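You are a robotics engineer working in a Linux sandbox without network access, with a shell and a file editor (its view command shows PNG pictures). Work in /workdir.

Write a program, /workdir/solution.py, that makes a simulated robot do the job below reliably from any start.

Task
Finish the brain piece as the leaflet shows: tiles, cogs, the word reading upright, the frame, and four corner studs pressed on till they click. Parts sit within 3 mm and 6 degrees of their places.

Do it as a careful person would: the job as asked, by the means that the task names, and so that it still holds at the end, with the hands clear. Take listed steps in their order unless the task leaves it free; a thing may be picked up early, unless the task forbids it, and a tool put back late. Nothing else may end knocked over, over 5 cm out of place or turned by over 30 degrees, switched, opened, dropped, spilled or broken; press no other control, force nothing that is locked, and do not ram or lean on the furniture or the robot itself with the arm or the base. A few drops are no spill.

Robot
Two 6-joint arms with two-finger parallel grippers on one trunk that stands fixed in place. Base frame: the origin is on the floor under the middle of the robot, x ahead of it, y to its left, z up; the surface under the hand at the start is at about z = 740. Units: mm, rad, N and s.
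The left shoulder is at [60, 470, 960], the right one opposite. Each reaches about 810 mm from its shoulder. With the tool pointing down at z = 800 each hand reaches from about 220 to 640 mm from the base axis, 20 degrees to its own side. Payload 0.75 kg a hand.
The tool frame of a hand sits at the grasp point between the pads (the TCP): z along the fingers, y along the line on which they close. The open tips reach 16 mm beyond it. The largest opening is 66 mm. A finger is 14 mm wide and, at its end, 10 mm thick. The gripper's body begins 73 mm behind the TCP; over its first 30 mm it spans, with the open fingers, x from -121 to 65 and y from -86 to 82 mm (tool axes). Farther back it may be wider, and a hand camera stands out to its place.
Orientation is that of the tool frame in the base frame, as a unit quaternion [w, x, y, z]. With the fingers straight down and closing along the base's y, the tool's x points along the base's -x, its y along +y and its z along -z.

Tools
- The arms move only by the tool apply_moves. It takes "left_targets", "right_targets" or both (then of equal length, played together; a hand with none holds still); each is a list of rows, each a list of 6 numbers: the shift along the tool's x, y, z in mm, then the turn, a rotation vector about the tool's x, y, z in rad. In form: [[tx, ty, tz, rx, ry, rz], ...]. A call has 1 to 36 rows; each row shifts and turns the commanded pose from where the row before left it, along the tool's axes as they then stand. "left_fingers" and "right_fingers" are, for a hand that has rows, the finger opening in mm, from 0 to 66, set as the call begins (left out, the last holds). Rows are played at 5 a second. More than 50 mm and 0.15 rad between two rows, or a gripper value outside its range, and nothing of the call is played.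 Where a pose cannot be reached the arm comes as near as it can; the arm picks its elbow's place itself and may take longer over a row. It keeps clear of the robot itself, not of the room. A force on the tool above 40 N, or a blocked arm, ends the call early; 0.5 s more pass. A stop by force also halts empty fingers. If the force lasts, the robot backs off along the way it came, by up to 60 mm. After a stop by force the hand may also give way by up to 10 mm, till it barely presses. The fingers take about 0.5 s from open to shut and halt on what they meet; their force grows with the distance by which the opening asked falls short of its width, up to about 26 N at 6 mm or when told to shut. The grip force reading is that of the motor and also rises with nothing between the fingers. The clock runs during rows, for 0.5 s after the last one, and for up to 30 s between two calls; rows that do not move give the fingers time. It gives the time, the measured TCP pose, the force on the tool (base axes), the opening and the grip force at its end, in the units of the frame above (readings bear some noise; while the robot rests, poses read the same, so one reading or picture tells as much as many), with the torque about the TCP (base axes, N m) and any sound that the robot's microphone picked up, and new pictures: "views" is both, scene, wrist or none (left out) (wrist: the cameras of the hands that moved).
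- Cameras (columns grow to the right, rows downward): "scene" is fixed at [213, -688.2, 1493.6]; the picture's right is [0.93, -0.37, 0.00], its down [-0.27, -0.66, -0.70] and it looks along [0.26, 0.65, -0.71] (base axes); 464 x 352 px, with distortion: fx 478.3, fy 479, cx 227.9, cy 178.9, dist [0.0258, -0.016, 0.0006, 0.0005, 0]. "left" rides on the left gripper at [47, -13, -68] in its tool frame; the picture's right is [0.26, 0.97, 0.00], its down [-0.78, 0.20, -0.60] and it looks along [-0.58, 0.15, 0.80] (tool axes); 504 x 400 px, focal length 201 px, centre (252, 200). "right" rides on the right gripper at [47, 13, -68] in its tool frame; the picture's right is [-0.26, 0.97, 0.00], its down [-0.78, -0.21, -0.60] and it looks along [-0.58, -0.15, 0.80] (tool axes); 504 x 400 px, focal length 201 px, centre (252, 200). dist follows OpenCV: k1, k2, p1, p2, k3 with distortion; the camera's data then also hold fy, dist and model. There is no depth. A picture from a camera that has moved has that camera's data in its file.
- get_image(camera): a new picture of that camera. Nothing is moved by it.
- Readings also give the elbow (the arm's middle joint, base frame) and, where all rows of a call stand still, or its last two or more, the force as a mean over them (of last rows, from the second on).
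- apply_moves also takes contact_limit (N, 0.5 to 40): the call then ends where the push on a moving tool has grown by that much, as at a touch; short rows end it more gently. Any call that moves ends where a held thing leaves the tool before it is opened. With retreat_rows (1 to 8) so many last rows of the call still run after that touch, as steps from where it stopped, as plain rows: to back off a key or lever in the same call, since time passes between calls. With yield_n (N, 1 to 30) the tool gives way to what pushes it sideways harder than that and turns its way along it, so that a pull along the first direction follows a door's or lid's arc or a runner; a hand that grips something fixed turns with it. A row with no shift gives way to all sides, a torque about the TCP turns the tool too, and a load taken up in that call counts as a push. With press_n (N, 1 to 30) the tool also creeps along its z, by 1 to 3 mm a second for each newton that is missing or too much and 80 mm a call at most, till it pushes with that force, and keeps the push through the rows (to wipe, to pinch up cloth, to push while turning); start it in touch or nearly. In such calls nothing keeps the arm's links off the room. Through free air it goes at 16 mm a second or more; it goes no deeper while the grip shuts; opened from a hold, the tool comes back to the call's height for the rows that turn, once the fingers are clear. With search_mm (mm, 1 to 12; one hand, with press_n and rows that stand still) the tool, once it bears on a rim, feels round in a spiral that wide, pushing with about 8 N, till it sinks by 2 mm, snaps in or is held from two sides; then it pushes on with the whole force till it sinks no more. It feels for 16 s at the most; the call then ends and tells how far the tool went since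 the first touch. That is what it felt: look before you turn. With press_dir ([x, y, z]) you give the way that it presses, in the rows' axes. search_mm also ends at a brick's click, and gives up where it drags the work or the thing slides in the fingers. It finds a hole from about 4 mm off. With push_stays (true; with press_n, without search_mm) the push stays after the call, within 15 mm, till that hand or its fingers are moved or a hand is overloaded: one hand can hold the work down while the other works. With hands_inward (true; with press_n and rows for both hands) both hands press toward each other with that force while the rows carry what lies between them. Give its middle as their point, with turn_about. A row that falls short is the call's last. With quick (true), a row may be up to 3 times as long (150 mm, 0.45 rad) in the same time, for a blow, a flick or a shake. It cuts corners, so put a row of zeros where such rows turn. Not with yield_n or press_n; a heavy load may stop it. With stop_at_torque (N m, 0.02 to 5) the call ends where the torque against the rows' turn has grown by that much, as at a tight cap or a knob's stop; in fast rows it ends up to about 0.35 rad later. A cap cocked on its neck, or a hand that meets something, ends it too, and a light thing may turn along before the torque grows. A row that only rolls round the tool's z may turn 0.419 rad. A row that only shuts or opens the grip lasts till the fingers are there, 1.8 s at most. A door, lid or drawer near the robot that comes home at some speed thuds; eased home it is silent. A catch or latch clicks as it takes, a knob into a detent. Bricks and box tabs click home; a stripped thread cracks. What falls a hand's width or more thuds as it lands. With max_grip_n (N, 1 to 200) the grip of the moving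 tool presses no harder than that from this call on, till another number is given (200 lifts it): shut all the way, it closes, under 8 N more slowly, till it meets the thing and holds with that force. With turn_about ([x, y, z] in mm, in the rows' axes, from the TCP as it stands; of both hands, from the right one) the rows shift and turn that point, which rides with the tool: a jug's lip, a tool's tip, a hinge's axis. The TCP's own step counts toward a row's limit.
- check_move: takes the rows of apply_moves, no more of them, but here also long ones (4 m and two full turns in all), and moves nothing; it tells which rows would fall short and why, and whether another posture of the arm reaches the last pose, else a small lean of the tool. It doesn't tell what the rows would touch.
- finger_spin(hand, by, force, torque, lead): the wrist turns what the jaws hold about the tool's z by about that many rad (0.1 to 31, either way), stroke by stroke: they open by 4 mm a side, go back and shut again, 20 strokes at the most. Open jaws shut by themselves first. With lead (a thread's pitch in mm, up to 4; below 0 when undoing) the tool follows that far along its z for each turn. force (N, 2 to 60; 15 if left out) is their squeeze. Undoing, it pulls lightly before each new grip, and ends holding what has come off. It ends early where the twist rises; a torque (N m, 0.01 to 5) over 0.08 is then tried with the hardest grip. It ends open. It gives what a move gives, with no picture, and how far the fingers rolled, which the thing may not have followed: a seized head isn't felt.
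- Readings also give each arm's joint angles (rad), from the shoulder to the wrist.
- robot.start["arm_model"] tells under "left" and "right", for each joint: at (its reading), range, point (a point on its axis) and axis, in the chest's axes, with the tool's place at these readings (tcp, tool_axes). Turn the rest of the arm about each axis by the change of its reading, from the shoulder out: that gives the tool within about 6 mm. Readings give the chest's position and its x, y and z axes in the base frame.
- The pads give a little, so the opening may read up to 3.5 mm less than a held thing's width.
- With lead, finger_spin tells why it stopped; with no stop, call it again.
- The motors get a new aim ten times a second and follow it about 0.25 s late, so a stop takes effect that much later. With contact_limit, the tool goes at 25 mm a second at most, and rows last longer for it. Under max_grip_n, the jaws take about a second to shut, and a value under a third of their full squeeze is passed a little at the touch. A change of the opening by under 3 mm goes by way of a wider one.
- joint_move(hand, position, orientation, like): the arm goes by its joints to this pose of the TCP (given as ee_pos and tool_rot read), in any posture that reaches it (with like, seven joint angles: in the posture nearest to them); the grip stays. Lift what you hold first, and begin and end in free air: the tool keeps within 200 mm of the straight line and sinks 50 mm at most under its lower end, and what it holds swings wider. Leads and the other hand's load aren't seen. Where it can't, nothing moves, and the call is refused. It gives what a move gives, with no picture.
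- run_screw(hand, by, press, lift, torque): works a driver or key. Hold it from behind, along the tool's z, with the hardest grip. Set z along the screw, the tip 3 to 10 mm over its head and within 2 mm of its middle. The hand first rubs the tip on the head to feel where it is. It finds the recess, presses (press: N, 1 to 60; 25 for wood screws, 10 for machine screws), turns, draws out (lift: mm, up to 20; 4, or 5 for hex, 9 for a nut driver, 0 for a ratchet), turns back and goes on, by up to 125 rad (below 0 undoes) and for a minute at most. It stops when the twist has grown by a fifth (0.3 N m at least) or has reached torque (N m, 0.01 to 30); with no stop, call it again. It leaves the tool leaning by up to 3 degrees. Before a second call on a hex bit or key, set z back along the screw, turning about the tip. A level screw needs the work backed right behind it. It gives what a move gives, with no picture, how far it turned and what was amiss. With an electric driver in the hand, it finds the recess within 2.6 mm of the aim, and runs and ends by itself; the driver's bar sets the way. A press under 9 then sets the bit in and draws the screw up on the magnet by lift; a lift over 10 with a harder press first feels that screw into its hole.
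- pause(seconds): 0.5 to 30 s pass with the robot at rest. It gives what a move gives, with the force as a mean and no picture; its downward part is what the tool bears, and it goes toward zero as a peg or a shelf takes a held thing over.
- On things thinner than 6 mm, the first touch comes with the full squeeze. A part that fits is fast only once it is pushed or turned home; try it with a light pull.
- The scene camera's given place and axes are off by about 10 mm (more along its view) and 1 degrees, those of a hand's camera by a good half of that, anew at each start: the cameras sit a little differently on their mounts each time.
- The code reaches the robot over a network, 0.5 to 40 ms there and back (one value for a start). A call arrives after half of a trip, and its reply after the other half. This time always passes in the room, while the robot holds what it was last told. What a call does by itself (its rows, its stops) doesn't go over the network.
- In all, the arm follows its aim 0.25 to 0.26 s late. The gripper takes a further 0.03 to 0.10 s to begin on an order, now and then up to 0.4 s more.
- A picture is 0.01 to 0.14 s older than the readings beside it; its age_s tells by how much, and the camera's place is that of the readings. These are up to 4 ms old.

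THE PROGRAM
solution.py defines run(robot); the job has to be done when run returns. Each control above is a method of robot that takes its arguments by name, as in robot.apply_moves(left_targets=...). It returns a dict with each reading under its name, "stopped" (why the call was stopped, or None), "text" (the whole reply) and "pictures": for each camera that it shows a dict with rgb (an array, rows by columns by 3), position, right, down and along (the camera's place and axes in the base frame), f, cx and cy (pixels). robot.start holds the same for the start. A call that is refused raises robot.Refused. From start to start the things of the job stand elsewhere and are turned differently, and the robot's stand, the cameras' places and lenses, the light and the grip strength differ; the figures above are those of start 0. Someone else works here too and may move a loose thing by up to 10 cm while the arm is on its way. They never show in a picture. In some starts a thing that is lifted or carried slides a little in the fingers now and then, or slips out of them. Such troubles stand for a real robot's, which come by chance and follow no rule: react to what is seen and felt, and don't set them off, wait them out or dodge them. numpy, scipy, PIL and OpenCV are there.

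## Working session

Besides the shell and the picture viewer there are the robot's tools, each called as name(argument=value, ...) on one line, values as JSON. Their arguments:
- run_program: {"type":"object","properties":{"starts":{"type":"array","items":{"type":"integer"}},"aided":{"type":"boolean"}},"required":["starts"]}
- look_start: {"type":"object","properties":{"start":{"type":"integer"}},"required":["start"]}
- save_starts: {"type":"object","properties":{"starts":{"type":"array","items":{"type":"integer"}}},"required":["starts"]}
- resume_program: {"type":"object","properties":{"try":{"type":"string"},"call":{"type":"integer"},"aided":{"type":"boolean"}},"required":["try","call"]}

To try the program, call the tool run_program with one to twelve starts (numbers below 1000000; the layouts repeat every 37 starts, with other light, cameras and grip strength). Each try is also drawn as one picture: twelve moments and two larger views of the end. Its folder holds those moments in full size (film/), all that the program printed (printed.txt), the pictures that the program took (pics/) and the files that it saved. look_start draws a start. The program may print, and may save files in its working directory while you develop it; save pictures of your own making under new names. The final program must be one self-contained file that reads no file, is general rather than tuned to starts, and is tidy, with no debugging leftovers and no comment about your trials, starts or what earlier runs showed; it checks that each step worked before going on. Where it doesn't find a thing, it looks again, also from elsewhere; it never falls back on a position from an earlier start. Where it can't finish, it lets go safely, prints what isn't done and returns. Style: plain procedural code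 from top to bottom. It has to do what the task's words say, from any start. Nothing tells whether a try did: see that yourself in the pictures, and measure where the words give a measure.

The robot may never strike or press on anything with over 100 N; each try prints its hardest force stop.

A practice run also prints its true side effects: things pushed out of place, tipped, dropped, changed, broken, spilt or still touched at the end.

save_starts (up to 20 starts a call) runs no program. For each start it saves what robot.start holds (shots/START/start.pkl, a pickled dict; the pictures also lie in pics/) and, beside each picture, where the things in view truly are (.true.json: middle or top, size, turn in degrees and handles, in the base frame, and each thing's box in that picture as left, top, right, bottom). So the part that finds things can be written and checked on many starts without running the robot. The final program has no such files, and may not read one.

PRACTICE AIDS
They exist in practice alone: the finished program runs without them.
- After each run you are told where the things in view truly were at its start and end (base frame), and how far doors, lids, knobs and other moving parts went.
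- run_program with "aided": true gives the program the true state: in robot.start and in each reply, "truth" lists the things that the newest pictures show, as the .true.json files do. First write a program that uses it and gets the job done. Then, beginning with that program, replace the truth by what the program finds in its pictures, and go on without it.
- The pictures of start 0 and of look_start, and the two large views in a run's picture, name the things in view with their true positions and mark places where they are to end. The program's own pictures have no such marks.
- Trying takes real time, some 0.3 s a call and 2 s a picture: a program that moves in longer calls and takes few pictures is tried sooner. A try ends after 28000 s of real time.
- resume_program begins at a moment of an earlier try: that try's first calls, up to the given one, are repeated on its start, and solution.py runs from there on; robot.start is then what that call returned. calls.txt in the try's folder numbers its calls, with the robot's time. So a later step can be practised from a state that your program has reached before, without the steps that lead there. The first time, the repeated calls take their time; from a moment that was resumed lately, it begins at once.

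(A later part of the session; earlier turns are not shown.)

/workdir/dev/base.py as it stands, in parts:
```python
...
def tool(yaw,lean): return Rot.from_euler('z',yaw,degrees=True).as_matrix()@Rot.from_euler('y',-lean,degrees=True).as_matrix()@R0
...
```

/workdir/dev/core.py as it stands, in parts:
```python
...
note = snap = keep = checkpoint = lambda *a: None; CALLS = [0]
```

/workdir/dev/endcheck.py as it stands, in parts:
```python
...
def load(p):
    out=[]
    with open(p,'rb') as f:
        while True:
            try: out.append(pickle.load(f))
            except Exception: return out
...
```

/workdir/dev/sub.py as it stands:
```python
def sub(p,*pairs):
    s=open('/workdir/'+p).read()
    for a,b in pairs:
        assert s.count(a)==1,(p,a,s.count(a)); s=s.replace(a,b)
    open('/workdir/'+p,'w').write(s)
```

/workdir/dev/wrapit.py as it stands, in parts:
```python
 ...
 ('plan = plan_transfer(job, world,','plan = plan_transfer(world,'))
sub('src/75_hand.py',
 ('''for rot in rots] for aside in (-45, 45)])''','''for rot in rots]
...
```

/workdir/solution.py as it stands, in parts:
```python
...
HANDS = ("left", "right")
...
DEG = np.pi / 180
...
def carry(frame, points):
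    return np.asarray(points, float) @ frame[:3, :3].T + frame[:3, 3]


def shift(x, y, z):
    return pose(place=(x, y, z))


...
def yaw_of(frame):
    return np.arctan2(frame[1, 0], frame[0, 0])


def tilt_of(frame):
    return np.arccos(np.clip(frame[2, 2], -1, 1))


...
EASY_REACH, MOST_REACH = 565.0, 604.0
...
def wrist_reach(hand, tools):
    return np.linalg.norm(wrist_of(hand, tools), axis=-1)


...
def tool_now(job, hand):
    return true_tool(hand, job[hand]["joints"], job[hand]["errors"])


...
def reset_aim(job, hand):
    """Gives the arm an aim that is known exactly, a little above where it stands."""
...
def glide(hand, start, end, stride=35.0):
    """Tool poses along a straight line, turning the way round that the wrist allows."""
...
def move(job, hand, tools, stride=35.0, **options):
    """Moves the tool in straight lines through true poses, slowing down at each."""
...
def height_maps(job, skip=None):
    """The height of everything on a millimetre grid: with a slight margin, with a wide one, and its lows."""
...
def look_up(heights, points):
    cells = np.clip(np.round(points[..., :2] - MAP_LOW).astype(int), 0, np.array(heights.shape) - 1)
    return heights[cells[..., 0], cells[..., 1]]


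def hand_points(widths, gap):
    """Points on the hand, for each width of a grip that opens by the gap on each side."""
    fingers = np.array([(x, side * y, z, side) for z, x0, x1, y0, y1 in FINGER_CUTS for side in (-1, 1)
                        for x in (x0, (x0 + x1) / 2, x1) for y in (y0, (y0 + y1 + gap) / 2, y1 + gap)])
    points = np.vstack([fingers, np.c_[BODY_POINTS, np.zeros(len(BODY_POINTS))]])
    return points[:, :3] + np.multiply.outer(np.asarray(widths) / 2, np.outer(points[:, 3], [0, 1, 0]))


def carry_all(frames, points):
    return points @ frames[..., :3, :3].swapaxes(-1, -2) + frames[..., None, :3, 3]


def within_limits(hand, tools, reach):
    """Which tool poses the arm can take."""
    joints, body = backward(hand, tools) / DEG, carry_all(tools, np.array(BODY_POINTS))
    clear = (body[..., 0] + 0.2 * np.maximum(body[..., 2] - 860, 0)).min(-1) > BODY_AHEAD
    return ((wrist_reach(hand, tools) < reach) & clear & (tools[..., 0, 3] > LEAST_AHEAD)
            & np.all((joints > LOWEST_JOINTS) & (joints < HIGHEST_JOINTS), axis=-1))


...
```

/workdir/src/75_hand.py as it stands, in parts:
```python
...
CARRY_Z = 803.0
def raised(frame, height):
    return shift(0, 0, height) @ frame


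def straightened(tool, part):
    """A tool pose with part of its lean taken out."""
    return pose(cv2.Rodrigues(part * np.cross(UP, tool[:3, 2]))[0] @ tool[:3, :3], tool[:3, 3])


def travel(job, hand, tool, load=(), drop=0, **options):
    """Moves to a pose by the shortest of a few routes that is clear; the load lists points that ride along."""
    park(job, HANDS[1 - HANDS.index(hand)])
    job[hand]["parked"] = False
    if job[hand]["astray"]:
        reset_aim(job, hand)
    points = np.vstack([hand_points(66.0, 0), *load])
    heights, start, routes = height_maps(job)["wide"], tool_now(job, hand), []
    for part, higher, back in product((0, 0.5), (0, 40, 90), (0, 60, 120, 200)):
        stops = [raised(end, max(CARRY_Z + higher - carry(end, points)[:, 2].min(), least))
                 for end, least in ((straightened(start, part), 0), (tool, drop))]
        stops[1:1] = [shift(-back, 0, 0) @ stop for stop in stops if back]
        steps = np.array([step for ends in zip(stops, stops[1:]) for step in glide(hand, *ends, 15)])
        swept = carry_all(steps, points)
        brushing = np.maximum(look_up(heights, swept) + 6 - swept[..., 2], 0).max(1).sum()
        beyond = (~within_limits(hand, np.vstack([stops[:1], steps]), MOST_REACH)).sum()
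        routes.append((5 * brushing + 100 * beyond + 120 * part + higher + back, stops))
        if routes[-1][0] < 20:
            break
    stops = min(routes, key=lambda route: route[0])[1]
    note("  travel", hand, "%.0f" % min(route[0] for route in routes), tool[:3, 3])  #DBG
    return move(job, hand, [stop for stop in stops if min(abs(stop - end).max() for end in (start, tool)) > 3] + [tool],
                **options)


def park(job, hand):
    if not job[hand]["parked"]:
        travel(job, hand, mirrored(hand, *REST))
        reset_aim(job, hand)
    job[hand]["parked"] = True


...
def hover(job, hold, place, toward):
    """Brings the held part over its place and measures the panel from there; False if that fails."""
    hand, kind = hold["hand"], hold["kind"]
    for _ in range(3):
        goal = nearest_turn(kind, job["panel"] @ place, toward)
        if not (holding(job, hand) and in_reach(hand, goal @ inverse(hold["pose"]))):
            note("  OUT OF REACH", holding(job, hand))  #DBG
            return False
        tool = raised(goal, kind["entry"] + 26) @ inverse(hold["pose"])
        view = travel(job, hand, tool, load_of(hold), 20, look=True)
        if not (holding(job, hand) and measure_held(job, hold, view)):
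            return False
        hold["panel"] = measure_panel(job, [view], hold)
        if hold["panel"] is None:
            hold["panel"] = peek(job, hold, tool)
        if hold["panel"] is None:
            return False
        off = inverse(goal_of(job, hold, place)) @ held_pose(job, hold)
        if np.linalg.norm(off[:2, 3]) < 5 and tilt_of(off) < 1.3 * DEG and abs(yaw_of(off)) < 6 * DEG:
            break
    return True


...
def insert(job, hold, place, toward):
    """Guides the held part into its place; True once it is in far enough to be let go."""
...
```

run_program(starts=[2000,2001,2002,2003,2004,2005,2006,2007,2008,2009,2010,2011])

```text
start 2000: the program ran to its end; ended at 781 s after 535 calls; force stops 0; side effects: none; picture: runs/041_start2000/film.png
truly, at the start (base frame, mm): mounted brain panel middle [452.0, 50.0, 764.0], turned -90.0 degrees; teal flower tile middle [450.0, 225.0, 754.0], turned -161.0 degrees; red flower tile middle [299.0, -137.0, 748.0], turned -42.0 degrees; large cog middle [536.0, 275.0, 750.0], turned 44.0 degrees; small cog middle [362.0, -200.0, 750.0], turned -76.0 degrees; word block middle [613.0, 14.0, 753.0], turned 31.0 degrees; teal frame bar middle [304.0, 201.0, 749.0], turned -88.0 degrees; red frame bar middle [544.0, -182.0, 755.0], turned -90.0 degrees; teal frame bar middle [489.0, 398.0, 755.0], turned 0.0 degrees; red frame bar middle [662.0, -271.0, 754.0], turned -116.0 degrees; corner stud middle [438.0, 284.0, 754.0], turned 49.0 degrees; corner stud middle [621.0, 340.0, 754.0], turned -7.0 degrees; corner stud middle [450.0, -177.0, 754.0], turned -20.0 degrees; corner stud middle [504.0, -119.0, 754.0], turned 127.0 degrees; gray project board middle [492.0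, 50.0, 743.0], turned -90.0 degrees
truly, at the end (base frame, mm): mounted brain panel middle [457.0, 50.0, 764.0], turned -90.0 degrees; teal flower tile middle [500.0, 12.0, 761.0], turned 0.0 degrees; red flower tile middle [433.0, 9.0, 761.0], turned 0.0 degrees; large cog middle [410.0, 96.0, 765.0], turned 39.0 degrees; small cog middle [453.0, 105.0, 765.0], turned 70.0 degrees; word block middle [400.0, 28.0, 758.0], turned -90.0 degrees; teal frame bar middle [457.0, 138.0, 765.0], turned -180.0 degrees; red frame bar middle [369.0, 49.0, 765.0], turned -90.0 degrees; teal frame bar middle [458.0, -39.0, 765.0], turned 0.0 degrees; red frame bar middle [545.0, 50.0, 765.0], turned -90.0 degrees; corner stud middle [369.0, 137.0, 782.0], turned 2.0 degrees; corner stud middle [545.0, 138.0, 782.0], turned -19.0 degrees; corner stud middle [545.0, -38.0, 782.0], turned -6.0 degrees; corner stud middle [369.0, -39.0, 782.0], turned 151.0 degrees; gray project board middle [492.0, 50.0, 743.0], turned -90.0 degrees

start 2001: the program ran to its end; ended at 942 s after 641 calls; force stops 0; side effects: none; picture: runs/041_start2001/film.png
truly, at the start (base frame, mm): mounted brain panel middle [462.0, -8.0, 764.0], turned 164.0 degrees; teal flower tile middle [474.0, 437.0, 754.0], turned 146.0 degrees; red flower tile middle [549.0, -205.0, 754.0], turned 6.0 degrees; large cog middle [363.0, 227.0, 750.0], turned 142.0 degrees; small cog middle [392.0, -171.0, 750.0], turned 123.0 degrees; word block middle [721.0, -243.0, 747.0], turned 132.0 degrees; teal frame bar middle [535.0, 305.0, 755.0], turned -174.0 degrees; red frame bar middle [419.0, -254.0, 755.0], turned -10.0 degrees; teal frame bar middle [477.0, 376.0, 755.0],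 turned -169.0 degrees; red frame bar middle [615.0, -195.0, 755.0], turned -90.0 degrees; corner stud middle [626.0, 224.0, 754.0], turned 75.0 degrees; corner stud middle [541.0, 483.0, 749.0], turned -165.0 degrees; corner stud middle [298.0, 69.0, 748.0], turned 45.0 degrees; corner stud middle [622.0, -57.0, 754.0], turned 127.0 degrees; gray project board middle [492.0, 50.0, 743.0], turned -90.0 degrees
truly, at the end (base frame, mm): mounted brain panel middle [461.0, -11.0, 764.0], turned 165.0 degrees; teal flower tile middle [414.0, -42.0, 761.0], turned 165.0 degrees; red flower tile middle [428.0, 22.0, 761.0], turned 75.0 degrees; large cog middle [519.0, 22.0, 765.0], turned 113.0 degrees; small cog middle [515.0, -21.0, 765.0], turned 124.0 degrees; word block middle [455.0, 51.0, 758.0], turned 166.0 degrees; teal frame bar middle [546.0, -33.0, 765.0], turned 75.0 degrees; red frame bar middle [439.0, -96.0, 765.0], turned -15.0 degrees; teal frame bar middle [376.0, 12.0, 765.0], turned 75.0 degrees; red frame bar middle [484.0, 74.0, 765.0], turned -15.0 degrees; corner stud middle [399.0, 97.0, 782.0], turned 75.0 degrees; corner stud middle [353.0, -73.0, 782.0], turned 103.0 degrees; corner stud middle [523.0, -118.0, 782.0], turned 16.0 degrees; corner stud middle [569.0, 52.0, 782.0], turned 114.0 degrees; gray project board middle [492.0, 50.0, 743.0], turned -90.0 degrees

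start 2002: the program ran to its end; ended at 849 s after 577 calls; force stops 0; side effects: none; picture: runs/041_start2002/film.png
truly, at the start (base frame, mm): mounted brain panel middle [446.0, 19.0, 764.0], turned -90.0 degrees; teal flower tile middle [415.0, 496.0, 748.0], turned -173.0 degrees; red flower tile middle [503.0, -145.0, 754.0], turned -83.0 degrees; large cog middle [386.0, 210.0, 750.0], turned -157.0 degrees; small cog middle [315.0, -145.0, 748.0], turned -13.0 degrees; word block middle [381.0, -133.0, 753.0], turned 175.0 degrees; teal frame bar middle [466.0, 314.0, 755.0], turned 0.0 degrees; red frame bar middle [544.0, -282.0, 755.0], turned 75.0 degrees; teal frame bar middle [382.0, 363.0, 755.0], turned 174.0 degrees; red frame bar middle [684.0, -275.0, 753.0], turned -142.0 degrees; corner stud middle [517.0, 376.0, 754.0], turned -46.0 degrees; corner stud middle [483.0, 488.0, 748.0], turned -19.0 degrees; corner stud middle [319.0, -224.0, 751.0], turned 16.0 degrees; corner stud middle [457.0, -318.0, 754.0], turned -13.0 degrees; gray project board middle [486.0, 19.0, 743.0], turned -90.0 degrees; brain piece leaflet middle [762.0, 50.0, 873.0], turned -90.0 degrees
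truly, at the end (base frame, mm): mounted brain panel middle [453.0, 12.0, 764.0], turned -90.0 degrees; teal flower tile middle [496.0, -25.0, 761.0], turned -90.0 degrees; red flower tile middle [430.0, -28.0, 761.0], turned 0.0 degrees; large cog middle [406.0, 59.0, 765.0], turned -140.0 degrees; small cog middle [449.0, 67.0, 765.0], turned -129.0 degrees; word block middle [396.0, -10.0, 758.0], turned -90.0 degrees; teal frame bar middle [453.0, 101.0, 765.0], turned -180.0 degrees; red frame bar middle [365.0, 11.0, 765.0], turned 90.0 degrees; teal frame bar middle [453.0, -76.0, 765.0], turned 0.0 degrees; red frame bar middle [541.0, 13.0, 765.0], turned -90.0 degrees; corner stud middle [365.0, 100.0, 782.0], turned -72.0 degrees; corner stud middle [541.0, 100.0, 782.0], turned -63.0 degrees; corner stud middle [365.0, -76.0, 782.0], turned 63.0 degrees; corner stud middle [541.0, -76.0, 782.0], turned 18.0 degrees; gray project board middle [486.0, 19.0, 743.0], turned -90.0 degrees; brain piece leaflet middle [762.0, 50.0, 873.0], turned -90.0 degrees

start 2003: the program ran to its end; ended at 912 s after 618 calls; force stops 0; side effects: none; picture: runs/041_start2003/film.png
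truly, at the start (base frame, mm): mounted brain panel middle [452.0, -50.0, 764.0], turned -90.0 degrees; teal flower tile middle [575.0, 71.0, 754.0], turned -78.0 degrees; red flower tile middle [497.0, -258.0, 754.0], turned 142.0 degrees; large cog middle [343.0, 279.0, 750.0], turned -143.0 degrees; small cog middle [299.0, -50.0, 744.0], turned 1.0 degrees; word block middle [516.0, 123.0, 753.0], turned -7.0 degrees; teal frame bar middle [506.0, 245.0, 755.0], turned -4.0 degrees; red frame bar middle [557.0, -295.0, 755.0], turned -90.0 degrees; teal frame bar middle [540.0, 322.0, 755.0], turned -177.0 degrees; red frame bar middle [615.0, -295.0, 755.0], turned -90.0 degrees; corner stud middle [431.0, -183.0, 754.0], turned -61.0 degrees; corner stud middle [435.0, 156.0, 754.0], turned -46.0 degrees; corner stud middle [325.0, -260.0, 751.0], turned 60.0 degrees; corner stud middle [456.0, -250.0, 754.0], turned 84.0 degrees; gray project board middle [492.0, -50.0, 743.0], turned -90.0 degrees
truly, at the end (base frame, mm): mounted brain panel middle [460.0, -49.0, 764.0], turned -90.0 degrees; teal flower tile middle [503.0, -87.0, 761.0], turned 180.0 degrees; red flower tile middle [437.0, -90.0, 761.0], turned 180.0 degrees; large cog middle [413.0, -3.0, 765.0], turned -142.0 degrees; small cog middle [456.0, 6.0, 765.0], turned 30.0 degrees; word block middle [402.0, -71.0, 758.0], turned -90.0 degrees; teal frame bar middle [460.0, 39.0, 765.0], turned 180.0 degrees; red frame bar middle [372.0, -49.0, 765.0], turned -90.0 degrees; teal frame bar middle [459.0, -138.0, 765.0], turned 0.0 degrees; red frame bar middle [548.0, -49.0, 765.0], turned -90.0 degrees; corner stud middle [548.0, 38.0, 782.0], turned 73.0 degrees; corner stud middle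 [372.0, 39.0, 782.0], turned -107.0 degrees; corner stud middle [372.0, -137.0, 782.0], turned 103.0 degrees; corner stud middle [548.0, -138.0, 782.0], turned 84.0 degrees; gray project board middle [492.0, -50.0, 743.0], turned -90.0 degrees

start 2004: the program ran to its end; ended at 869 s after 600 calls; force stops 0; side effects: none; picture: runs/041_start2004/film.png
truly, at the start (base frame, mm): mounted brain panel middle [452.0, -50.0, 764.0], turned -90.0 degrees; teal flower tile middle [413.0, 382.0, 748.0], turned -169.0 degrees; red flower tile middle [310.0, 96.0, 748.0], turned -78.0 degrees; large cog middle [532.0, 155.0, 750.0], turned -179.0 degrees; small cog middle [668.0, -395.0, 744.0], turned 76.0 degrees; word block middle [732.0, -352.0, 747.0], turned 129.0 degrees; teal frame bar middle [472.0, 245.0, 755.0], turned 0.0 degrees; red frame bar middle [554.0, -321.0, 755.0], turned 97.0 degrees; teal frame bar middle [472.0, 300.0, 755.0], turned 0.0 degrees; red frame bar middle [615.0, -295.0, 755.0], turned -90.0 degrees; corner stud middle [321.0, 37.0, 748.0], turned -51.0 degrees; corner stud middle [407.0, 143.0, 754.0], turned -99.0 degrees; corner stud middle [532.0, -183.0, 754.0], turned -20.0 degrees; corner stud middle [299.0, -20.0, 748.0], turned 174.0 degrees; gray project board middle [492.0, -50.0, 743.0], turned -90.0 degrees; red t-shirt middle [462.0, -800.0, 742.0]
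truly, at the end (base frame, mm): mounted brain panel middle [458.0, -51.0, 764.0], turned -89.0 degrees; teal flower tile middle [502.0, -88.0, 761.0], turned 1.0 degrees; red flower tile middle [436.0, -92.0, 761.0], turned -89.0 degrees; large cog middle [410.0, -5.0, 765.0], turned -167.0 degrees; small cog middle [453.0, 4.0, 765.0], turned 110.0 degrees; word block middle [401.0, -74.0, 758.0], turned -89.0 degrees; teal frame bar middle [457.0, 37.0, 765.0], turned -179.0 degrees; red frame bar middle [370.0, -52.0, 765.0], turned 91.0 degrees; teal frame bar middle [460.0, -140.0, 765.0], turned -179.0 degrees; red frame bar middle [546.0, -49.0, 765.0], turned -89.0 degrees; corner stud middle [369.0, 35.0, 782.0], turned -103.0 degrees; corner stud middle [545.0, 38.0, 782.0], turned -99.0 degrees; corner stud middle [548.0, -138.0, 782.0], turned -34.0 degrees; corner stud middle [372.0, -141.0, 782.0], turned 161.0 degrees; gray project board middle [492.0, -50.0, 743.0], turned -90.0 degrees; red t-shirt middle [462.0, -800.0, 742.0]

start 2005: the program ran to its end; ended at 801 s after 542 calls; force stops 0; side effects: none; picture: runs/041_start2005/film.png
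truly, at the start (base frame, mm): mounted brain panel middle [459.0, -57.0, 764.0], turned 77.0 degrees; teal flower tile middle [302.0, 80.0, 748.0], turned 58.0 degrees; red flower tile middle [297.0, -257.0, 748.0], turned 113.0 degrees; large cog middle [574.0, 109.0, 750.0], turned 153.0 degrees; small cog middle [345.0, -309.0, 750.0], turned 103.0 degrees; word block middle [608.0, -82.0, 753.0], turned 81.0 degrees; teal frame bar middle [401.0, 360.0, 749.0], turned 1.0 degrees; red frame bar middle [557.0, -295.0, 755.0], turned -90.0 degrees; teal frame bar middle [414.0, 252.0, 755.0], turned -14.0 degrees; red frame bar middle [615.0, -295.0, 755.0], turned -90.0 degrees; corner stud middle [381.0, 90.0, 754.0], turned 29.0 degrees; corner stud middle [612.0, -21.0, 754.0], turned 66.0 degrees; corner stud middle [417.0, -306.0, 754.0], turned 88.0 degrees; corner stud middle [373.0, -228.0, 754.0], turned -124.0 degrees; gray project board middle [492.0, -50.0, 743.0], turned -90.0 degrees
truly, at the end (base frame, mm): mounted brain panel middle [458.0, -58.0, 764.0], turned 76.0 degrees; teal flower tile middle [426.0, -12.0, 761.0], turned 76.0 degrees; red flower tile middle [491.0, -24.0, 761.0], turned -14.0 degrees; large cog middle [492.0, -115.0, 765.0], turned 101.0 degrees; small cog middle [448.0, -113.0, 765.0], turned 116.0 degrees; word block middle [520.0, -51.0, 758.0], turned 76.0 degrees; teal frame bar middle [479.0, 28.0, 765.0], turned -14.0 degrees; red frame bar middle [544.0, -80.0, 765.0], turned -104.0 degrees; teal frame bar middle [436.0, -144.0, 765.0], turned 166.0 degrees; red frame bar middle [372.0, -37.0, 765.0], turned -104.0 degrees; corner stud middle [394.0, 49.0, 782.0], turned -1.0 degrees; corner stud middle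 [565.0, 6.0, 782.0], turned 67.0 degrees; corner stud middle [351.0, -122.0, 782.0], turned 133.0 degrees; corner stud middle [522.0, -165.0, 782.0], turned -138.0 degrees; gray project board middle [492.0, -50.0, 743.0], turned -90.0 degrees; brain piece leaflet middle [762.0, -50.0, 873.0], turned -90.0 degrees

start 2006: the program ran to its end; ended at 875 s after 570 calls; force stops 0; side effects: none; picture: runs/041_start2006/film.png
truly, at the start (base frame, mm): mounted brain panel middle [400.0, 60.0, 764.0], turned -98.0 degrees; teal flower tile middle [625.0, 337.0, 754.0], turned 1.0 degrees; red flower tile middle [438.0, -207.0, 754.0], turned -178.0 degrees; large cog middle [423.0, 501.0, 744.0], turned -131.0 degrees; small cog middle [552.0, 197.0, 750.0], turned -151.0 degrees; word block middle [546.0, 282.0, 753.0], turned 121.0 degrees; teal frame bar middle [472.0, 345.0, 755.0], turned 0.0 degrees; red frame bar middle [552.0, -141.0, 755.0], turned 95.0 degrees; teal frame bar middle [472.0, 400.0, 755.0], turned 0.0 degrees; red frame bar middle [612.0, -101.0, 755.0], turned -85.0 degrees; corner stud middle [416.0, 242.0, 754.0], turned -73.0 degrees; corner stud middle [598.0, 273.0, 754.0], turned -10.0 degrees; corner stud middle [450.0, -274.0, 754.0], turned -78.0 degrees; corner stud middle [562.0, 69.0, 754.0], turned -127.0 degrees; gray project board middle [492.0, 50.0, 743.0], turned -90.0 degrees; brain piece leaflet middle [762.0, 50.0, 873.0], turned -90.0 degrees
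truly, at the end (base frame, mm): mounted brain panel middle [407.0, 61.0, 764.0], turned -97.0 degrees; teal flower tile middle [444.0, 18.0, 761.0], turned -8.0 degrees; red flower tile middle [379.0, 24.0, 761.0], turned -97.0 degrees; large cog middle [366.0, 113.0, 765.0], turned -175.0 degrees; small cog middle [410.0, 116.0, 765.0], turned -179.0 degrees; word block middle [347.0, 47.0, 758.0], turned -97.0 degrees; teal frame bar middle [419.0, 149.0, 765.0], turned 173.0 degrees; red frame bar middle [319.0, 72.0, 765.0], turned 82.0 degrees; teal frame bar middle [395.0, -27.0, 765.0], turned -7.0 degrees; red frame bar middle [494.0, 49.0, 765.0], turned -98.0 degrees; corner stud middle [331.0, 160.0, 782.0], turned -95.0 degrees; corner stud middle [483.0, -38.0, 782.0], turned -48.0 degrees; corner stud middle [308.0, -15.0, 782.0], turned -41.0 degrees; corner stud middle [505.0, 137.0, 782.0], turned -120.0 degrees; gray project board middle [492.0, 50.0, 743.0], turned -90.0 degrees; brain piece leaflet middle [762.0, 50.0, 873.0], turned -90.0 degrees

start 2007: the program ran to its end; ended at 819 s after 557 calls; force stops 0; side effects: none; picture: runs/041_start2007/film.png
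truly, at the start (base frame, mm): mounted brain panel middle [452.0, 0.0, 764.0], turned -90.0 degrees; teal flower tile middle [461.0, 446.0, 748.0], turned 133.0 degrees; red flower tile middle [340.0, -131.0, 754.0], turned -87.0 degrees; large cog middle [535.0, 144.0, 750.0], turned -155.0 degrees; small cog middle [397.0, -180.0, 750.0], turned -94.0 degrees; word block middle [307.0, 107.0, 748.0], turned -99.0 degrees; teal frame bar middle [489.0, 280.0, 755.0], turned 176.0 degrees; red frame bar middle [529.0, -286.0, 755.0], turned -90.0 degrees; teal frame bar middle [443.0, 369.0, 755.0], turned -168.0 degrees; red frame bar middle [615.0, -245.0, 755.0], turned -90.0 degrees; corner stud middle [605.0, 110.0, 754.0], turned 19.0 degrees; corner stud middle [312.0, 171.0, 748.0], turned 81.0 degrees; corner stud middle [356.0, -303.0, 754.0], turned 38.0 degrees; corner stud middle [295.0, -218.0, 748.0], turned -144.0 degrees; gray project board middle [492.0, 0.0, 743.0], turned -90.0 degrees
truly, at the end (base frame, mm): mounted brain panel middle [458.0, 1.0, 764.0], turned -91.0 degrees; teal flower tile middle [500.0, -37.0, 761.0], turned -91.0 degrees; red flower tile middle [434.0, -39.0, 761.0], turned -91.0 degrees; large cog middle [412.0, 48.0, 765.0], turned -142.0 degrees; small cog middle [455.0, 56.0, 765.0], turned -50.0 degrees; word block middle [400.0, -20.0, 758.0], turned -91.0 degrees; teal frame bar middle [459.0, 89.0, 765.0], turned -1.0 degrees; red frame bar middle [370.0, 2.0, 765.0], turned -91.0 degrees; teal frame bar middle [457.0, -87.0, 765.0], turned -1.0 degrees; red frame bar middle [547.0, 0.0, 765.0], turned -91.0 degrees; corner stud middle [547.0, 88.0, 782.0], turned 5.0 degrees; corner stud middle [371.0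, 90.0, 782.0], turned 52.0 degrees; corner stud middle [545.0, -88.0, 782.0], turned 67.0 degrees; corner stud middle [369.0, -86.0, 782.0], turned -145.0 degrees; gray project board middle [492.0, 0.0, 743.0], turned -90.0 degrees

start 2008: the program ran to its end; ended at 804 s after 546 calls; force stops 0; side effects: none; picture: runs/041_start2008/film.png
truly, at the start (base frame, mm): mounted brain panel middle [353.0, -75.0, 764.0], turned 87.0 degrees; teal flower tile middle [445.0, 391.0, 748.0], turned -10.0 degrees; red flower tile middle [345.0, 64.0, 754.0], turned 122.0 degrees; large cog middle [521.0, 15.0, 750.0], turned -37.0 degrees; small cog middle [355.0, -362.0, 750.0], turned -90.0 degrees; word block middle [434.0, 191.0, 753.0], turned 173.0 degrees; teal frame bar middle [400.0, 237.0, 755.0], turned 1.0 degrees; red frame bar middle [493.0, -302.0, 755.0], turned -89.0 degrees; teal frame bar middle [399.0, 292.0, 755.0], turned 1.0 degrees; red frame bar middle [648.0, -324.0, 752.0], turned 164.0 degrees; corner stud middle [359.0, 361.0, 748.0], turned -160.0 degrees; corner stud middle [488.0, 86.0, 754.0], turned -45.0 degrees; corner stud middle [388.0, -228.0, 754.0], turned -149.0 degrees; corner stud middle [437.0, -398.0, 754.0], turned -71.0 degrees; gray project board middle [424.0, -58.0, 743.0], turned -89.0 degrees; brain piece leaflet middle [714.0, -34.0, 873.0], turned -91.0 degrees
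truly, at the end (base frame, mm): mounted brain panel middle [351.0, -75.0, 764.0], turned 88.0 degrees; teal flower tile middle [309.0, -37.0, 761.0], turned -92.0 degrees; red flower tile middle [375.0, -35.0, 761.0], turned 89.0 degrees; large cog middle [396.0, -123.0, 765.0], turned -40.0 degrees; small cog middle [353.0, -130.0, 765.0], turned -72.0 degrees; word block middle [410.0, -54.0, 758.0], turned 88.0 degrees; teal frame bar middle [348.0, -163.0, 765.0], turned 178.0 degrees; red frame bar middle [439.0, -78.0, 765.0], turned -92.0 degrees; teal frame bar middle [353.0, 13.0, 765.0], turned -2.0 degrees; red frame bar middle [263.0, -72.0, 765.0], turned 88.0 degrees; corner stud middle [265.0, 15.0, 782.0], turned 152.0 degrees; corner stud middle [436.0, -166.0, 782.0], turned -137.0 degrees; corner stud middle [260.0, -161.0, 782.0], turned -43.0 degrees; gray project board middle [424.0, -58.0, 743.0], turned -89.0 degrees; brain piece leaflet middle [714.0, -34.0, 873.0], turned -91.0 degrees

start 2009: the program ran to its end; ended at 795 s after 526 calls; force stops 5, the hardest at 40 N; side effects: none; picture: runs/041_start2009/film.png
truly, at the start (base frame, mm): mounted brain panel middle [452.0, 50.0, 764.0], turned -90.0 degrees; teal flower tile middle [415.0, 219.0, 754.0], turned 71.0 degrees; red flower tile middle [405.0, -251.0, 754.0], turned 166.0 degrees; large cog middle [313.0, 261.0, 748.0], turned -107.0 degrees; small cog middle [724.0, -254.0, 744.0], turned 50.0 degrees; word block middle [599.0, 110.0, 753.0], turned 33.0 degrees; teal frame bar middle [386.0, 354.0, 755.0], turned -14.0 degrees; red frame bar middle [557.0, -195.0, 755.0], turned -90.0 degrees; teal frame bar middle [536.0, 236.0,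 755.0], turned 25.0 degrees; red frame bar middle [615.0, -195.0, 755.0], turned -90.0 degrees; corner stud middle [462.0, 438.0, 754.0], turned -111.0 degrees; corner stud middle [420.0, 487.0, 748.0], turned 99.0 degrees; corner stud middle [319.0, 0.0, 748.0], turned -52.0 degrees; corner stud middle [345.0, -94.0, 754.0], turned -45.0 degrees; gray project board middle [492.0, 50.0, 743.0], turned -90.0 degrees
truly, at the end (base frame, mm): mounted brain panel middle [458.0, 51.0, 764.0], turned -90.0 degrees; teal flower tile middle [501.0, 14.0, 761.0], turned 0.0 degrees; red flower tile middle [435.0, 11.0, 761.0], turned -180.0 degrees; large cog middle [411.0, 98.0, 765.0], turned -141.0 degrees; small cog middle [454.0, 106.0, 765.0], turned 69.0 degrees; word block middle [401.0, 30.0, 758.0], turned -90.0 degrees; teal frame bar middle [458.0, -36.0, 765.0], turned 0.0 degrees; red frame bar middle [370.0, 51.0, 765.0], turned -90.0 degrees; teal frame bar middle [458.0, 140.0, 765.0], turned -180.0 degrees; red frame bar middle [546.0, 51.0, 765.0], turned -90.0 degrees; corner stud middle [370.0, -37.0, 782.0], turned -156.0 degrees; corner stud middle [546.0, -37.0, 782.0], turned -80.0 degrees; corner stud middle [371.0, 139.0, 782.0], turned -159.0 degrees; corner stud middle [547.0, 139.0, 782.0], turned -15.0 degrees; gray project board middle [492.0, 50.0, 743.0], turned -90.0 degrees
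The left arm was stopped: stopped in row 5 (left hand): the force on the tool passed its limit at 40 N (the readings are from after the stop); the commanded pose is now the measured one
The left arm was stopped: stopped in row 7 (left hand): the force on the tool passed its limit at 40 N (the readings are from after the stop); the commanded pose is now the measured one
The left arm was stopped: stopped in row 3 (left hand): the force on the tool passed its limit at 40 N (the readings are from after the stop); the commanded pose is now the measured one
The left arm was stopped: stopped in row 7 (left hand): the force on the tool passed its limit at 40 N (the readings are from after the stop); the commanded pose is now the measured one
The left arm was stopped: stopped in row 3 (left hand): the force on the tool passed its limit at 40 N (the readings are from after the stop); the commanded pose is now the measured one

start 2010: the program ran to its end; ended at 772 s after 543 calls; force stops 0; side effects: none; picture: runs/041_start2010/film.png
truly, at the start (base frame, mm): mounted brain panel middle [402.0, 0.0, 764.0], turned -90.0 degrees; teal flower tile middle [590.0, 106.0, 754.0], turned 122.0 degrees; red flower tile middle [363.0, -177.0, 754.0], turned 168.0 degrees; large cog middle [444.0, 164.0, 750.0], turned -163.0 degrees; small cog middle [583.0, -43.0, 750.0], turned 103.0 degrees; word block middle [382.0, -241.0, 753.0], turned -78.0 degrees; teal frame bar middle [474.0, 409.0, 752.0], turned 6.0 degrees; red frame bar middle [507.0, -245.0, 755.0], turned -90.0 degrees; teal frame bar middle [505.0, 287.0, 755.0], turned -23.0 degrees; red frame bar middle [565.0, -245.0, 755.0], turned -90.0 degrees; corner stud middle [357.0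, 135.0, 754.0], turned -146.0 degrees; corner stud middle [259.0, 3.0, 748.0], turned -88.0 degrees; corner stud middle [306.0, -152.0, 754.0], turned -71.0 degrees; corner stud middle [297.0, -220.0, 754.0], turned -145.0 degrees; gray project board middle [442.0, 0.0, 743.0], turned -90.0 degrees; brain piece leaflet middle [712.0, 0.0, 873.0], turned -90.0 degrees
truly, at the end (base frame, mm): mounted brain panel middle [408.0, 4.0, 764.0], turned -90.0 degrees; teal flower tile middle [452.0, -32.0, 761.0], turned 91.0 degrees; red flower tile middle [386.0, -36.0, 761.0], turned -180.0 degrees; large cog middle [361.0, 50.0, 765.0], turned -167.0 degrees; small cog middle [404.0, 60.0, 765.0], turned 110.0 degrees; word block middle [351.0, -18.0, 758.0], turned -90.0 degrees; teal frame bar middle [408.0, -84.0, 765.0], turned -180.0 degrees; red frame bar middle [320.0, 3.0, 765.0], turned -90.0 degrees; teal frame bar middle [408.0, 93.0, 765.0], turned -180.0 degrees; red frame bar middle [497.0, 6.0, 765.0], turned -90.0 degrees; corner stud middle [320.0, 92.0, 782.0], turned -101.0 degrees; corner stud middle [496.0, 93.0, 782.0], turned -132.0 degrees; corner stud middle [321.0, -84.0, 782.0], turned -56.0 degrees; corner stud middle [497.0, -83.0, 782.0], turned -145.0 degrees; gray project board middle [442.0, 0.0, 743.0], turned -90.0 degrees; brain piece leaflet middle [712.0, 0.0, 873.0], turned -90.0 degrees

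start 2011: the program ran to its end; ended at 823 s after 557 calls; force stops 0; side effects: none; picture: runs/041_start2011/film.png
truly, at the start (base frame, mm): mounted brain panel middle [452.0, -50.0, 764.0], turned -90.0 degrees; teal flower tile middle [333.0, 150.0, 754.0], turned 3.0 degrees; red flower tile middle [603.0, -45.0, 754.0], turned -42.0 degrees; large cog middle [518.0, 147.0, 750.0], turned -37.0 degrees; small cog middle [593.0, -119.0, 750.0], turned 4.0 degrees; word block middle [313.0, -137.0, 747.0], turned 103.0 degrees; teal frame bar middle [423.0, 241.0, 755.0], turned -4.0 degrees; red frame bar middle [436.0, -345.0, 755.0], turned 179.0 degrees; teal frame bar middle [512.0, 369.0, 753.0], turned 47.0 degrees; red frame bar middle [692.0, -325.0, 753.0], turned -12.0 degrees; corner stud middle [584.0, 117.0, 754.0], turned -162.0 degrees; corner stud middle [631.0, 92.0, 754.0], turned 88.0 degrees; corner stud middle [370.0, -283.0, 754.0], turned 85.0 degrees; corner stud middle [527.0, -203.0, 754.0], turned -72.0 degrees; gray project board middle [492.0, -50.0, 743.0], turned -90.0 degrees
truly, at the end (base frame, mm): mounted brain panel middle [461.0, -53.0, 764.0], turned -89.0 degrees; teal flower tile middle [505.0, -89.0, 761.0], turned 1.0 degrees; red flower tile middle [439.0, -93.0, 761.0], turned -89.0 degrees; large cog middle [414.0, -6.0, 765.0], turned -38.0 degrees; small cog middle [457.0, 2.0, 765.0], turned 31.0 degrees; word block middle [404.0, -76.0, 758.0], turned -89.0 degrees; teal frame bar middle [460.0, 36.0, 765.0], turned -179.0 degrees; red frame bar middle [373.0, -54.0, 765.0], turned -89.0 degrees; teal frame bar middle [462.0, -141.0, 765.0], turned -179.0 degrees; red frame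 bar middle [550.0, -50.0, 765.0], turned 91.0 degrees; corner stud middle [372.0, 34.0, 782.0], turned 170.0 degrees; corner stud middle [548.0, 37.0, 782.0], turned 74.0 degrees; corner stud middle [375.0, -142.0, 782.0], turned 131.0 degrees; corner stud middle [551.0, -139.0, 782.0], turned -56.0 degrees; gray project board middle [492.0, -50.0, 743.0], turned -90.0 degrees
```

```bash
cd /workdir && cat > dev/end041.txt <<'E'
2000;457 50 764 -90;500 12 761 0;433 9 761 0;410 96 765 39;453 105 765 70;400 28 758 -90;457 138 765 -180;369 49 765 -90;458 -39 765 0;545 50 765 -90;369 137 782 0;545 138 782 0;545 -38 782 0;369 -39 782 0
2001;461 -11 764 165;414 -42 761 165;428 22 761 75;519 22 765 113;515 -21 765 124;455 51 758 166;546 -33 765 75;439 -96 765 -15;376 12 765 75;484 74 765 -15;399 97 782 0;353 -73 782 0;523 -118 782 0;569 52 782 0
2002;453 12 764 -90;496 -25 761 -90;430 -28 761 0;406 59 765 -140;449 67 765 -129;396 -10 758 -90;453 101 765 -180;365 11 765 90;453 -76 765 0;541 13 765 -90;365 100 782 0;541 100 782 0;365 -76 782 0;541 -76 782 0
2003;460 -49 764 -90;503 -87 761 180;437 -90 761 180;413 -3 765 -142;456 6 765 30;402 -71 758 -90;460 39 765 180;372 -49 765 -90;459 -138 765 0;548 -49 765 -90;548 38 782 0;372 39 782 0;372 -137 782 0;548 -138 782 0
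2004;458 -51 764 -89;502 -88 761 1;436 -92 761 -89;410 -5 765 -167;453 4 765 110;401 -74 758 -89;457 37 765 -179;370 -52 765 91;460 -140 765 -179;546 -49 765 -89;369 35 782 0;545 38 782 0;548 -138 782 0;372 -141 782 0
2005;458 -58 764 76;426 -12 761 76;491 -24 761 -14;492 -115 765 101;448 -113 765 116;520 -51 758 76;479 28 765 -14;544 -80 765 -104;436 -144 765 166;372 -37 765 -104;394 49 782 0;565 6 782 0;351 -122 782 0;522 -165 782 0
2006;407 61 764 -97;444 18 761 -8;379 24 761 -97;366 113 765 -175;410 116 765 -179;347 47 758 -97;419 149 765 173;319 72 765 82;395 -27 765 -7;494 49 765 -98;331 160 782 0;483 -38 782 0;308 -15 782 0;505 137 782 0
2007;458 1 764 -91;500 -37 761 -91;434 -39 761 -91;412 48 765 -142;455 56 765 -50;400 -20 758 -91;459 89 765 -1;370 2 765 -91;457 -87 765 -1;547 0 765 -91;547 88 782 0;371 90 782 0;545 -88 782 0;369 -86 782 0
2008;351 -75 764 88;309 -37 761 -92;375 -35 761 89;396 -123 765 -40;353 -130 765 -72;410 -54 758 88;348 -163 765 178;439 -78 765 -92;353 13 765 -2;263 -72 765 88;265 15 782 0;436 -166 782 0;260 -161 782 0
2009;458 51 764 -90;501 14 761 0;435 11 761 -180;411 98 765 -141;454 106 765 69;401 30 758 -90;458 -36 765 0;370 51 765 -90;458 140 765 -180;546 51 765 -90;370 -37 782 0;546 -37 782 0;371 139 782 0;547 139 782 0
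2010;408 4 764 -90;452 -32 761 91;386 -36 761 -180;361 50 765 -167;404 60 765 110;351 -18 758 -90;408 -84 765 -180;320 3 765 -90;408 93 765 -180;497 6 765 -90;320 92 782 0;496 93 782 0;321 -84 782 0;497 -83 782 0
2011;461 -53 764 -89;505 -89 761 1;439 -93 761 -89;414 -6 765 -38;457 2 765 31;404 -76 758 -89;460 36 765 -179;373 -54 765 -89;462 -141 765 -179;550 -50 765 91;372 34 782 0;548 37 782 0;375 -142 782 0;551 -139 782 0
E
python3 dev/judge.py dev/end041.txt; python3 dev/ends.py 041; for d in runs/041_*; do echo "${d##*start} snaps: $(grep -c snap $d/calls.txt) notdone: $(grep -c 'Not done' $d/printed.txt)"; done | tr '\n' ';'; python3 - <<'E'
import cv2, glob, numpy as np
a=cv2.imread('dev/a.png'); fs=sorted(glob.glob('runs/041_start2008/pics/*.png'))
T=[cv2.resize(cv2.imread(f),(420,333)) for f in (fs[-10],fs[-2],fs[-1])]
cv2.imwrite('dev/a.png',np.vstack([a,np.hstack(T)]))
E
```

```text
2000 parts 13 worst xy 1.4 mm, z 0 mm, turn 0.4 deg OK
2001 parts 13 worst xy 0.8 mm, z 0 mm, turn 1.0 deg OK
2002 parts 13 worst xy 1.1 mm, z 0 mm, turn 1.4 deg OK
2003 parts 13 worst xy 1.4 mm, z 0 mm, turn 0.6 deg OK
2004 parts 13 worst xy 1.3 mm, z 0 mm, turn 1.0 deg OK
2005 parts 13 worst xy 0.9 mm, z 0 mm, turn 0.7 deg OK
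2006 parts 13 worst xy 1.4 mm, z 0 mm, turn 2.0 deg OK
2007 parts 13 worst xy 1.1 mm, z 0 mm, turn 1.0 deg OK
2008 parts 12 worst xy 1.5 mm, z 0 mm, turn 1.0 deg BAD
2009 parts 13 worst xy 1.4 mm, z 0 mm, turn 1.0 deg OK
2010 parts 13 worst xy 2.2 mm, z 0 mm, turn 1.0 deg OK
2011 parts 13 worst xy 1.8 mm, z 0 mm, turn 0.4 deg OK
2000 snaps: 0 notdone: 0;2001 snaps: 0 notdone: 0;2002 snaps: 0 notdone: 0;2003 snaps: 0 notdone: 0;2004 snaps: 0 notdone: 0;2005 snaps: 0 notdone: 0;2006 snaps: 0 notdone: 0;2007 snaps: 0 notdone: 0;2008 snaps: 0 notdone: 0;2009 snaps: 0 notdone: 0;2010 snaps: 0 notdone: 0;2011 snaps: 0 notdone: 0;
```

View /workdir/dev/a.png

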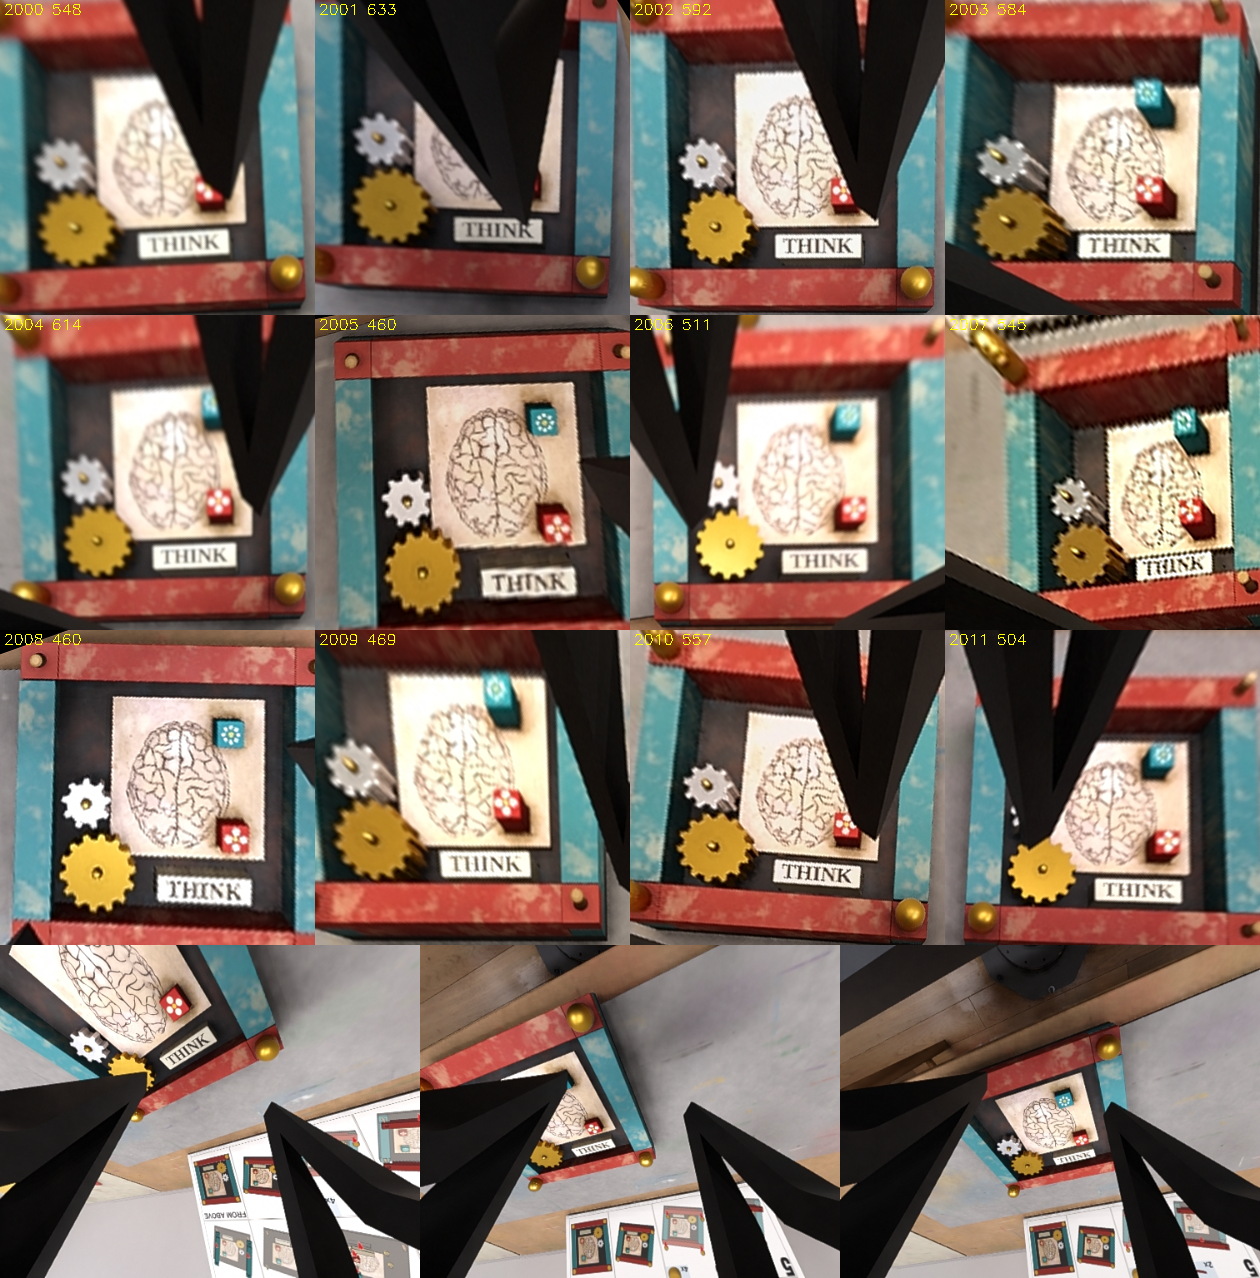

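```bash
cd /workdir && cp -r src dev/src_v11 && python3 - <<'E'
s=open('src/75_hand.py').read()
a=s.index('def travel('); b=s.index('def park(')
new='''def route_to(job, hand, tool, load, drop):
    """The stops of the shortest of a few routes to a pose that is clear; the load lists points that ride along."""
    points = np.vstack([hand_points(66.0, 0), *load])
    heights, start, routes = height_maps(job)["wide"], tool_now(job, hand), []
    for part, higher, back in product((0, 0.5), (0, 40, 90), (0, 60, 120, 200)):
        stops = [raised(end, max(CARRY_Z + higher - carry(end, points)[:, 2].min(), least))
                 for end, least in ((straightened(start, part), 0), (tool, drop))]
        stops[1:1] = [shift(-back, 0, 0) @ stop for stop in stops if back]
        steps = np.array([step for ends in zip(stops, stops[1:]) for step in glide(hand, *ends, 15)])
        swept = carry_all(steps, points)
        brushing = np.maximum(look_up(heights, swept) + 6 - swept[..., 2], 0).max(1).sum()
        beyond = (~within_limits(hand, np.vstack([stops[:1], steps]), MOST_REACH)).sum()
        routes.append((5 * brushing + 100 * beyond + 120 * part + higher + back, stops))
        if routes[-1][0] < 20:
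            break
    stops = min(routes, key=lambda route: route[0])[1]
    note("  travel", hand, "%.0f" % min(route[0] for route in routes), tool[:3, 3])  #DBG
    return [stop for stop in stops if min(abs(stop - end).max() for end in (start, tool)) > 3] + [tool]


def travel(job, hand, tool, load=(), drop=0, **options):
    """Moves to a pose by a clear route.

    Near full stretch the joints' friction reads as a force that can stop the arm; it then sets out anew.
    """
    park(job, HANDS[1 - HANDS.index(hand)])
    job[hand]["parked"] = False
    for _ in range(4):
        if job[hand]["astray"]:
            reset_aim(job, hand)
        view = move(job, hand, route_to(job, hand, tool, load, drop), **options)
        if "force" not in str(job["reply"]["stopped"]) or wrist_reach(hand, tool_now(job, hand)) < EASY_REACH:
            break
    return view


'''
open('src/75_hand.py','w').write(s[:a]+new+s[b:])
import sys; sys.path.insert(0,'dev')
from sub import sub
sub('src/75_hand.py',('''        if np.linalg.norm(off[:2, 3]) < 5 and tilt_of(off) < 1.3 * DEG and abs(yaw_of(off)) < 6 * DEG:
            break
    return True
''','''        if np.linalg.norm(off[:2, 3]) < 5 and tilt_of(off) < 1.3 * DEG and abs(yaw_of(off)) < 6 * DEG:
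            break
    return np.linalg.norm(off[:2, 3]) < 15
'''))
E
dev/build.sh final; awk 'length>120' solution.py | wc -l; diff solution.py dev/final_v2.py; python3 - <<'E'
import sys,glob; sys.path.insert(0,'/workdir/dev')
import os; os.chdir('/workdir')
from endcheck import load
S=set()
for d in glob.glob('runs/040_start*')+glob.glob('runs/036_start*'):
    for n,a,r in load(d+'/log.pkl'):
        if r.get('stopped'): S.add(r['stopped'].split('): ')[1][:150])
print(*S,sep='\n')
E
```

```text
0
1692,1693c1692,1697
< def route_to(job, hand, tool, load, drop):
<     """The stops of the shortest of a few routes to a pose that is clear; the load lists points that ride along."""
---
> def travel(job, hand, tool, load=(), drop=0, **options):
>     """Moves to a pose by the shortest of a few routes that is clear; the load lists points that ride along."""
>     park(job, HANDS[1 - HANDS.index(hand)])
>     job[hand]["parked"] = False
>     if job[hand]["astray"]:
>         reset_aim(job, hand)
1708,1724c1712,1713
<     return [stop for stop in stops if min(abs(stop - end).max() for end in (start, tool)) > 3] + [tool]
< 
< 
< def travel(job, hand, tool, load=(), drop=0, **options):
<     """Moves to a pose by a clear route.
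< 
<     Near full stretch the joints' friction reads as a force that can stop the arm; it then sets out anew.
<     """
<     park(job, HANDS[1 - HANDS.index(hand)])
<     job[hand]["parked"] = False
<     for _ in range(4):
<         if job[hand]["astray"]:
<             reset_aim(job, hand)
<         view = move(job, hand, route_to(job, hand, tool, load, drop), **options)
<         if "force" not in str(job["reply"]["stopped"]) or wrist_reach(hand, tool_now(job, hand)) < EASY_REACH:
<             break
<     return view
---
>     return move(job, hand, [stop for stop in stops if min(abs(stop - end).max() for end in (start, tool)) > 3] + [tool],
>                 **options)
2031c2020
<     return np.linalg.norm(off[:2, 3]) < 15
---
>     return True
the force on the tool passed its limit at 40 N (the readings are from after the stop); the commanded pose is now the measured one
the held thing left the tool; the commanded pose is now the measured one
```

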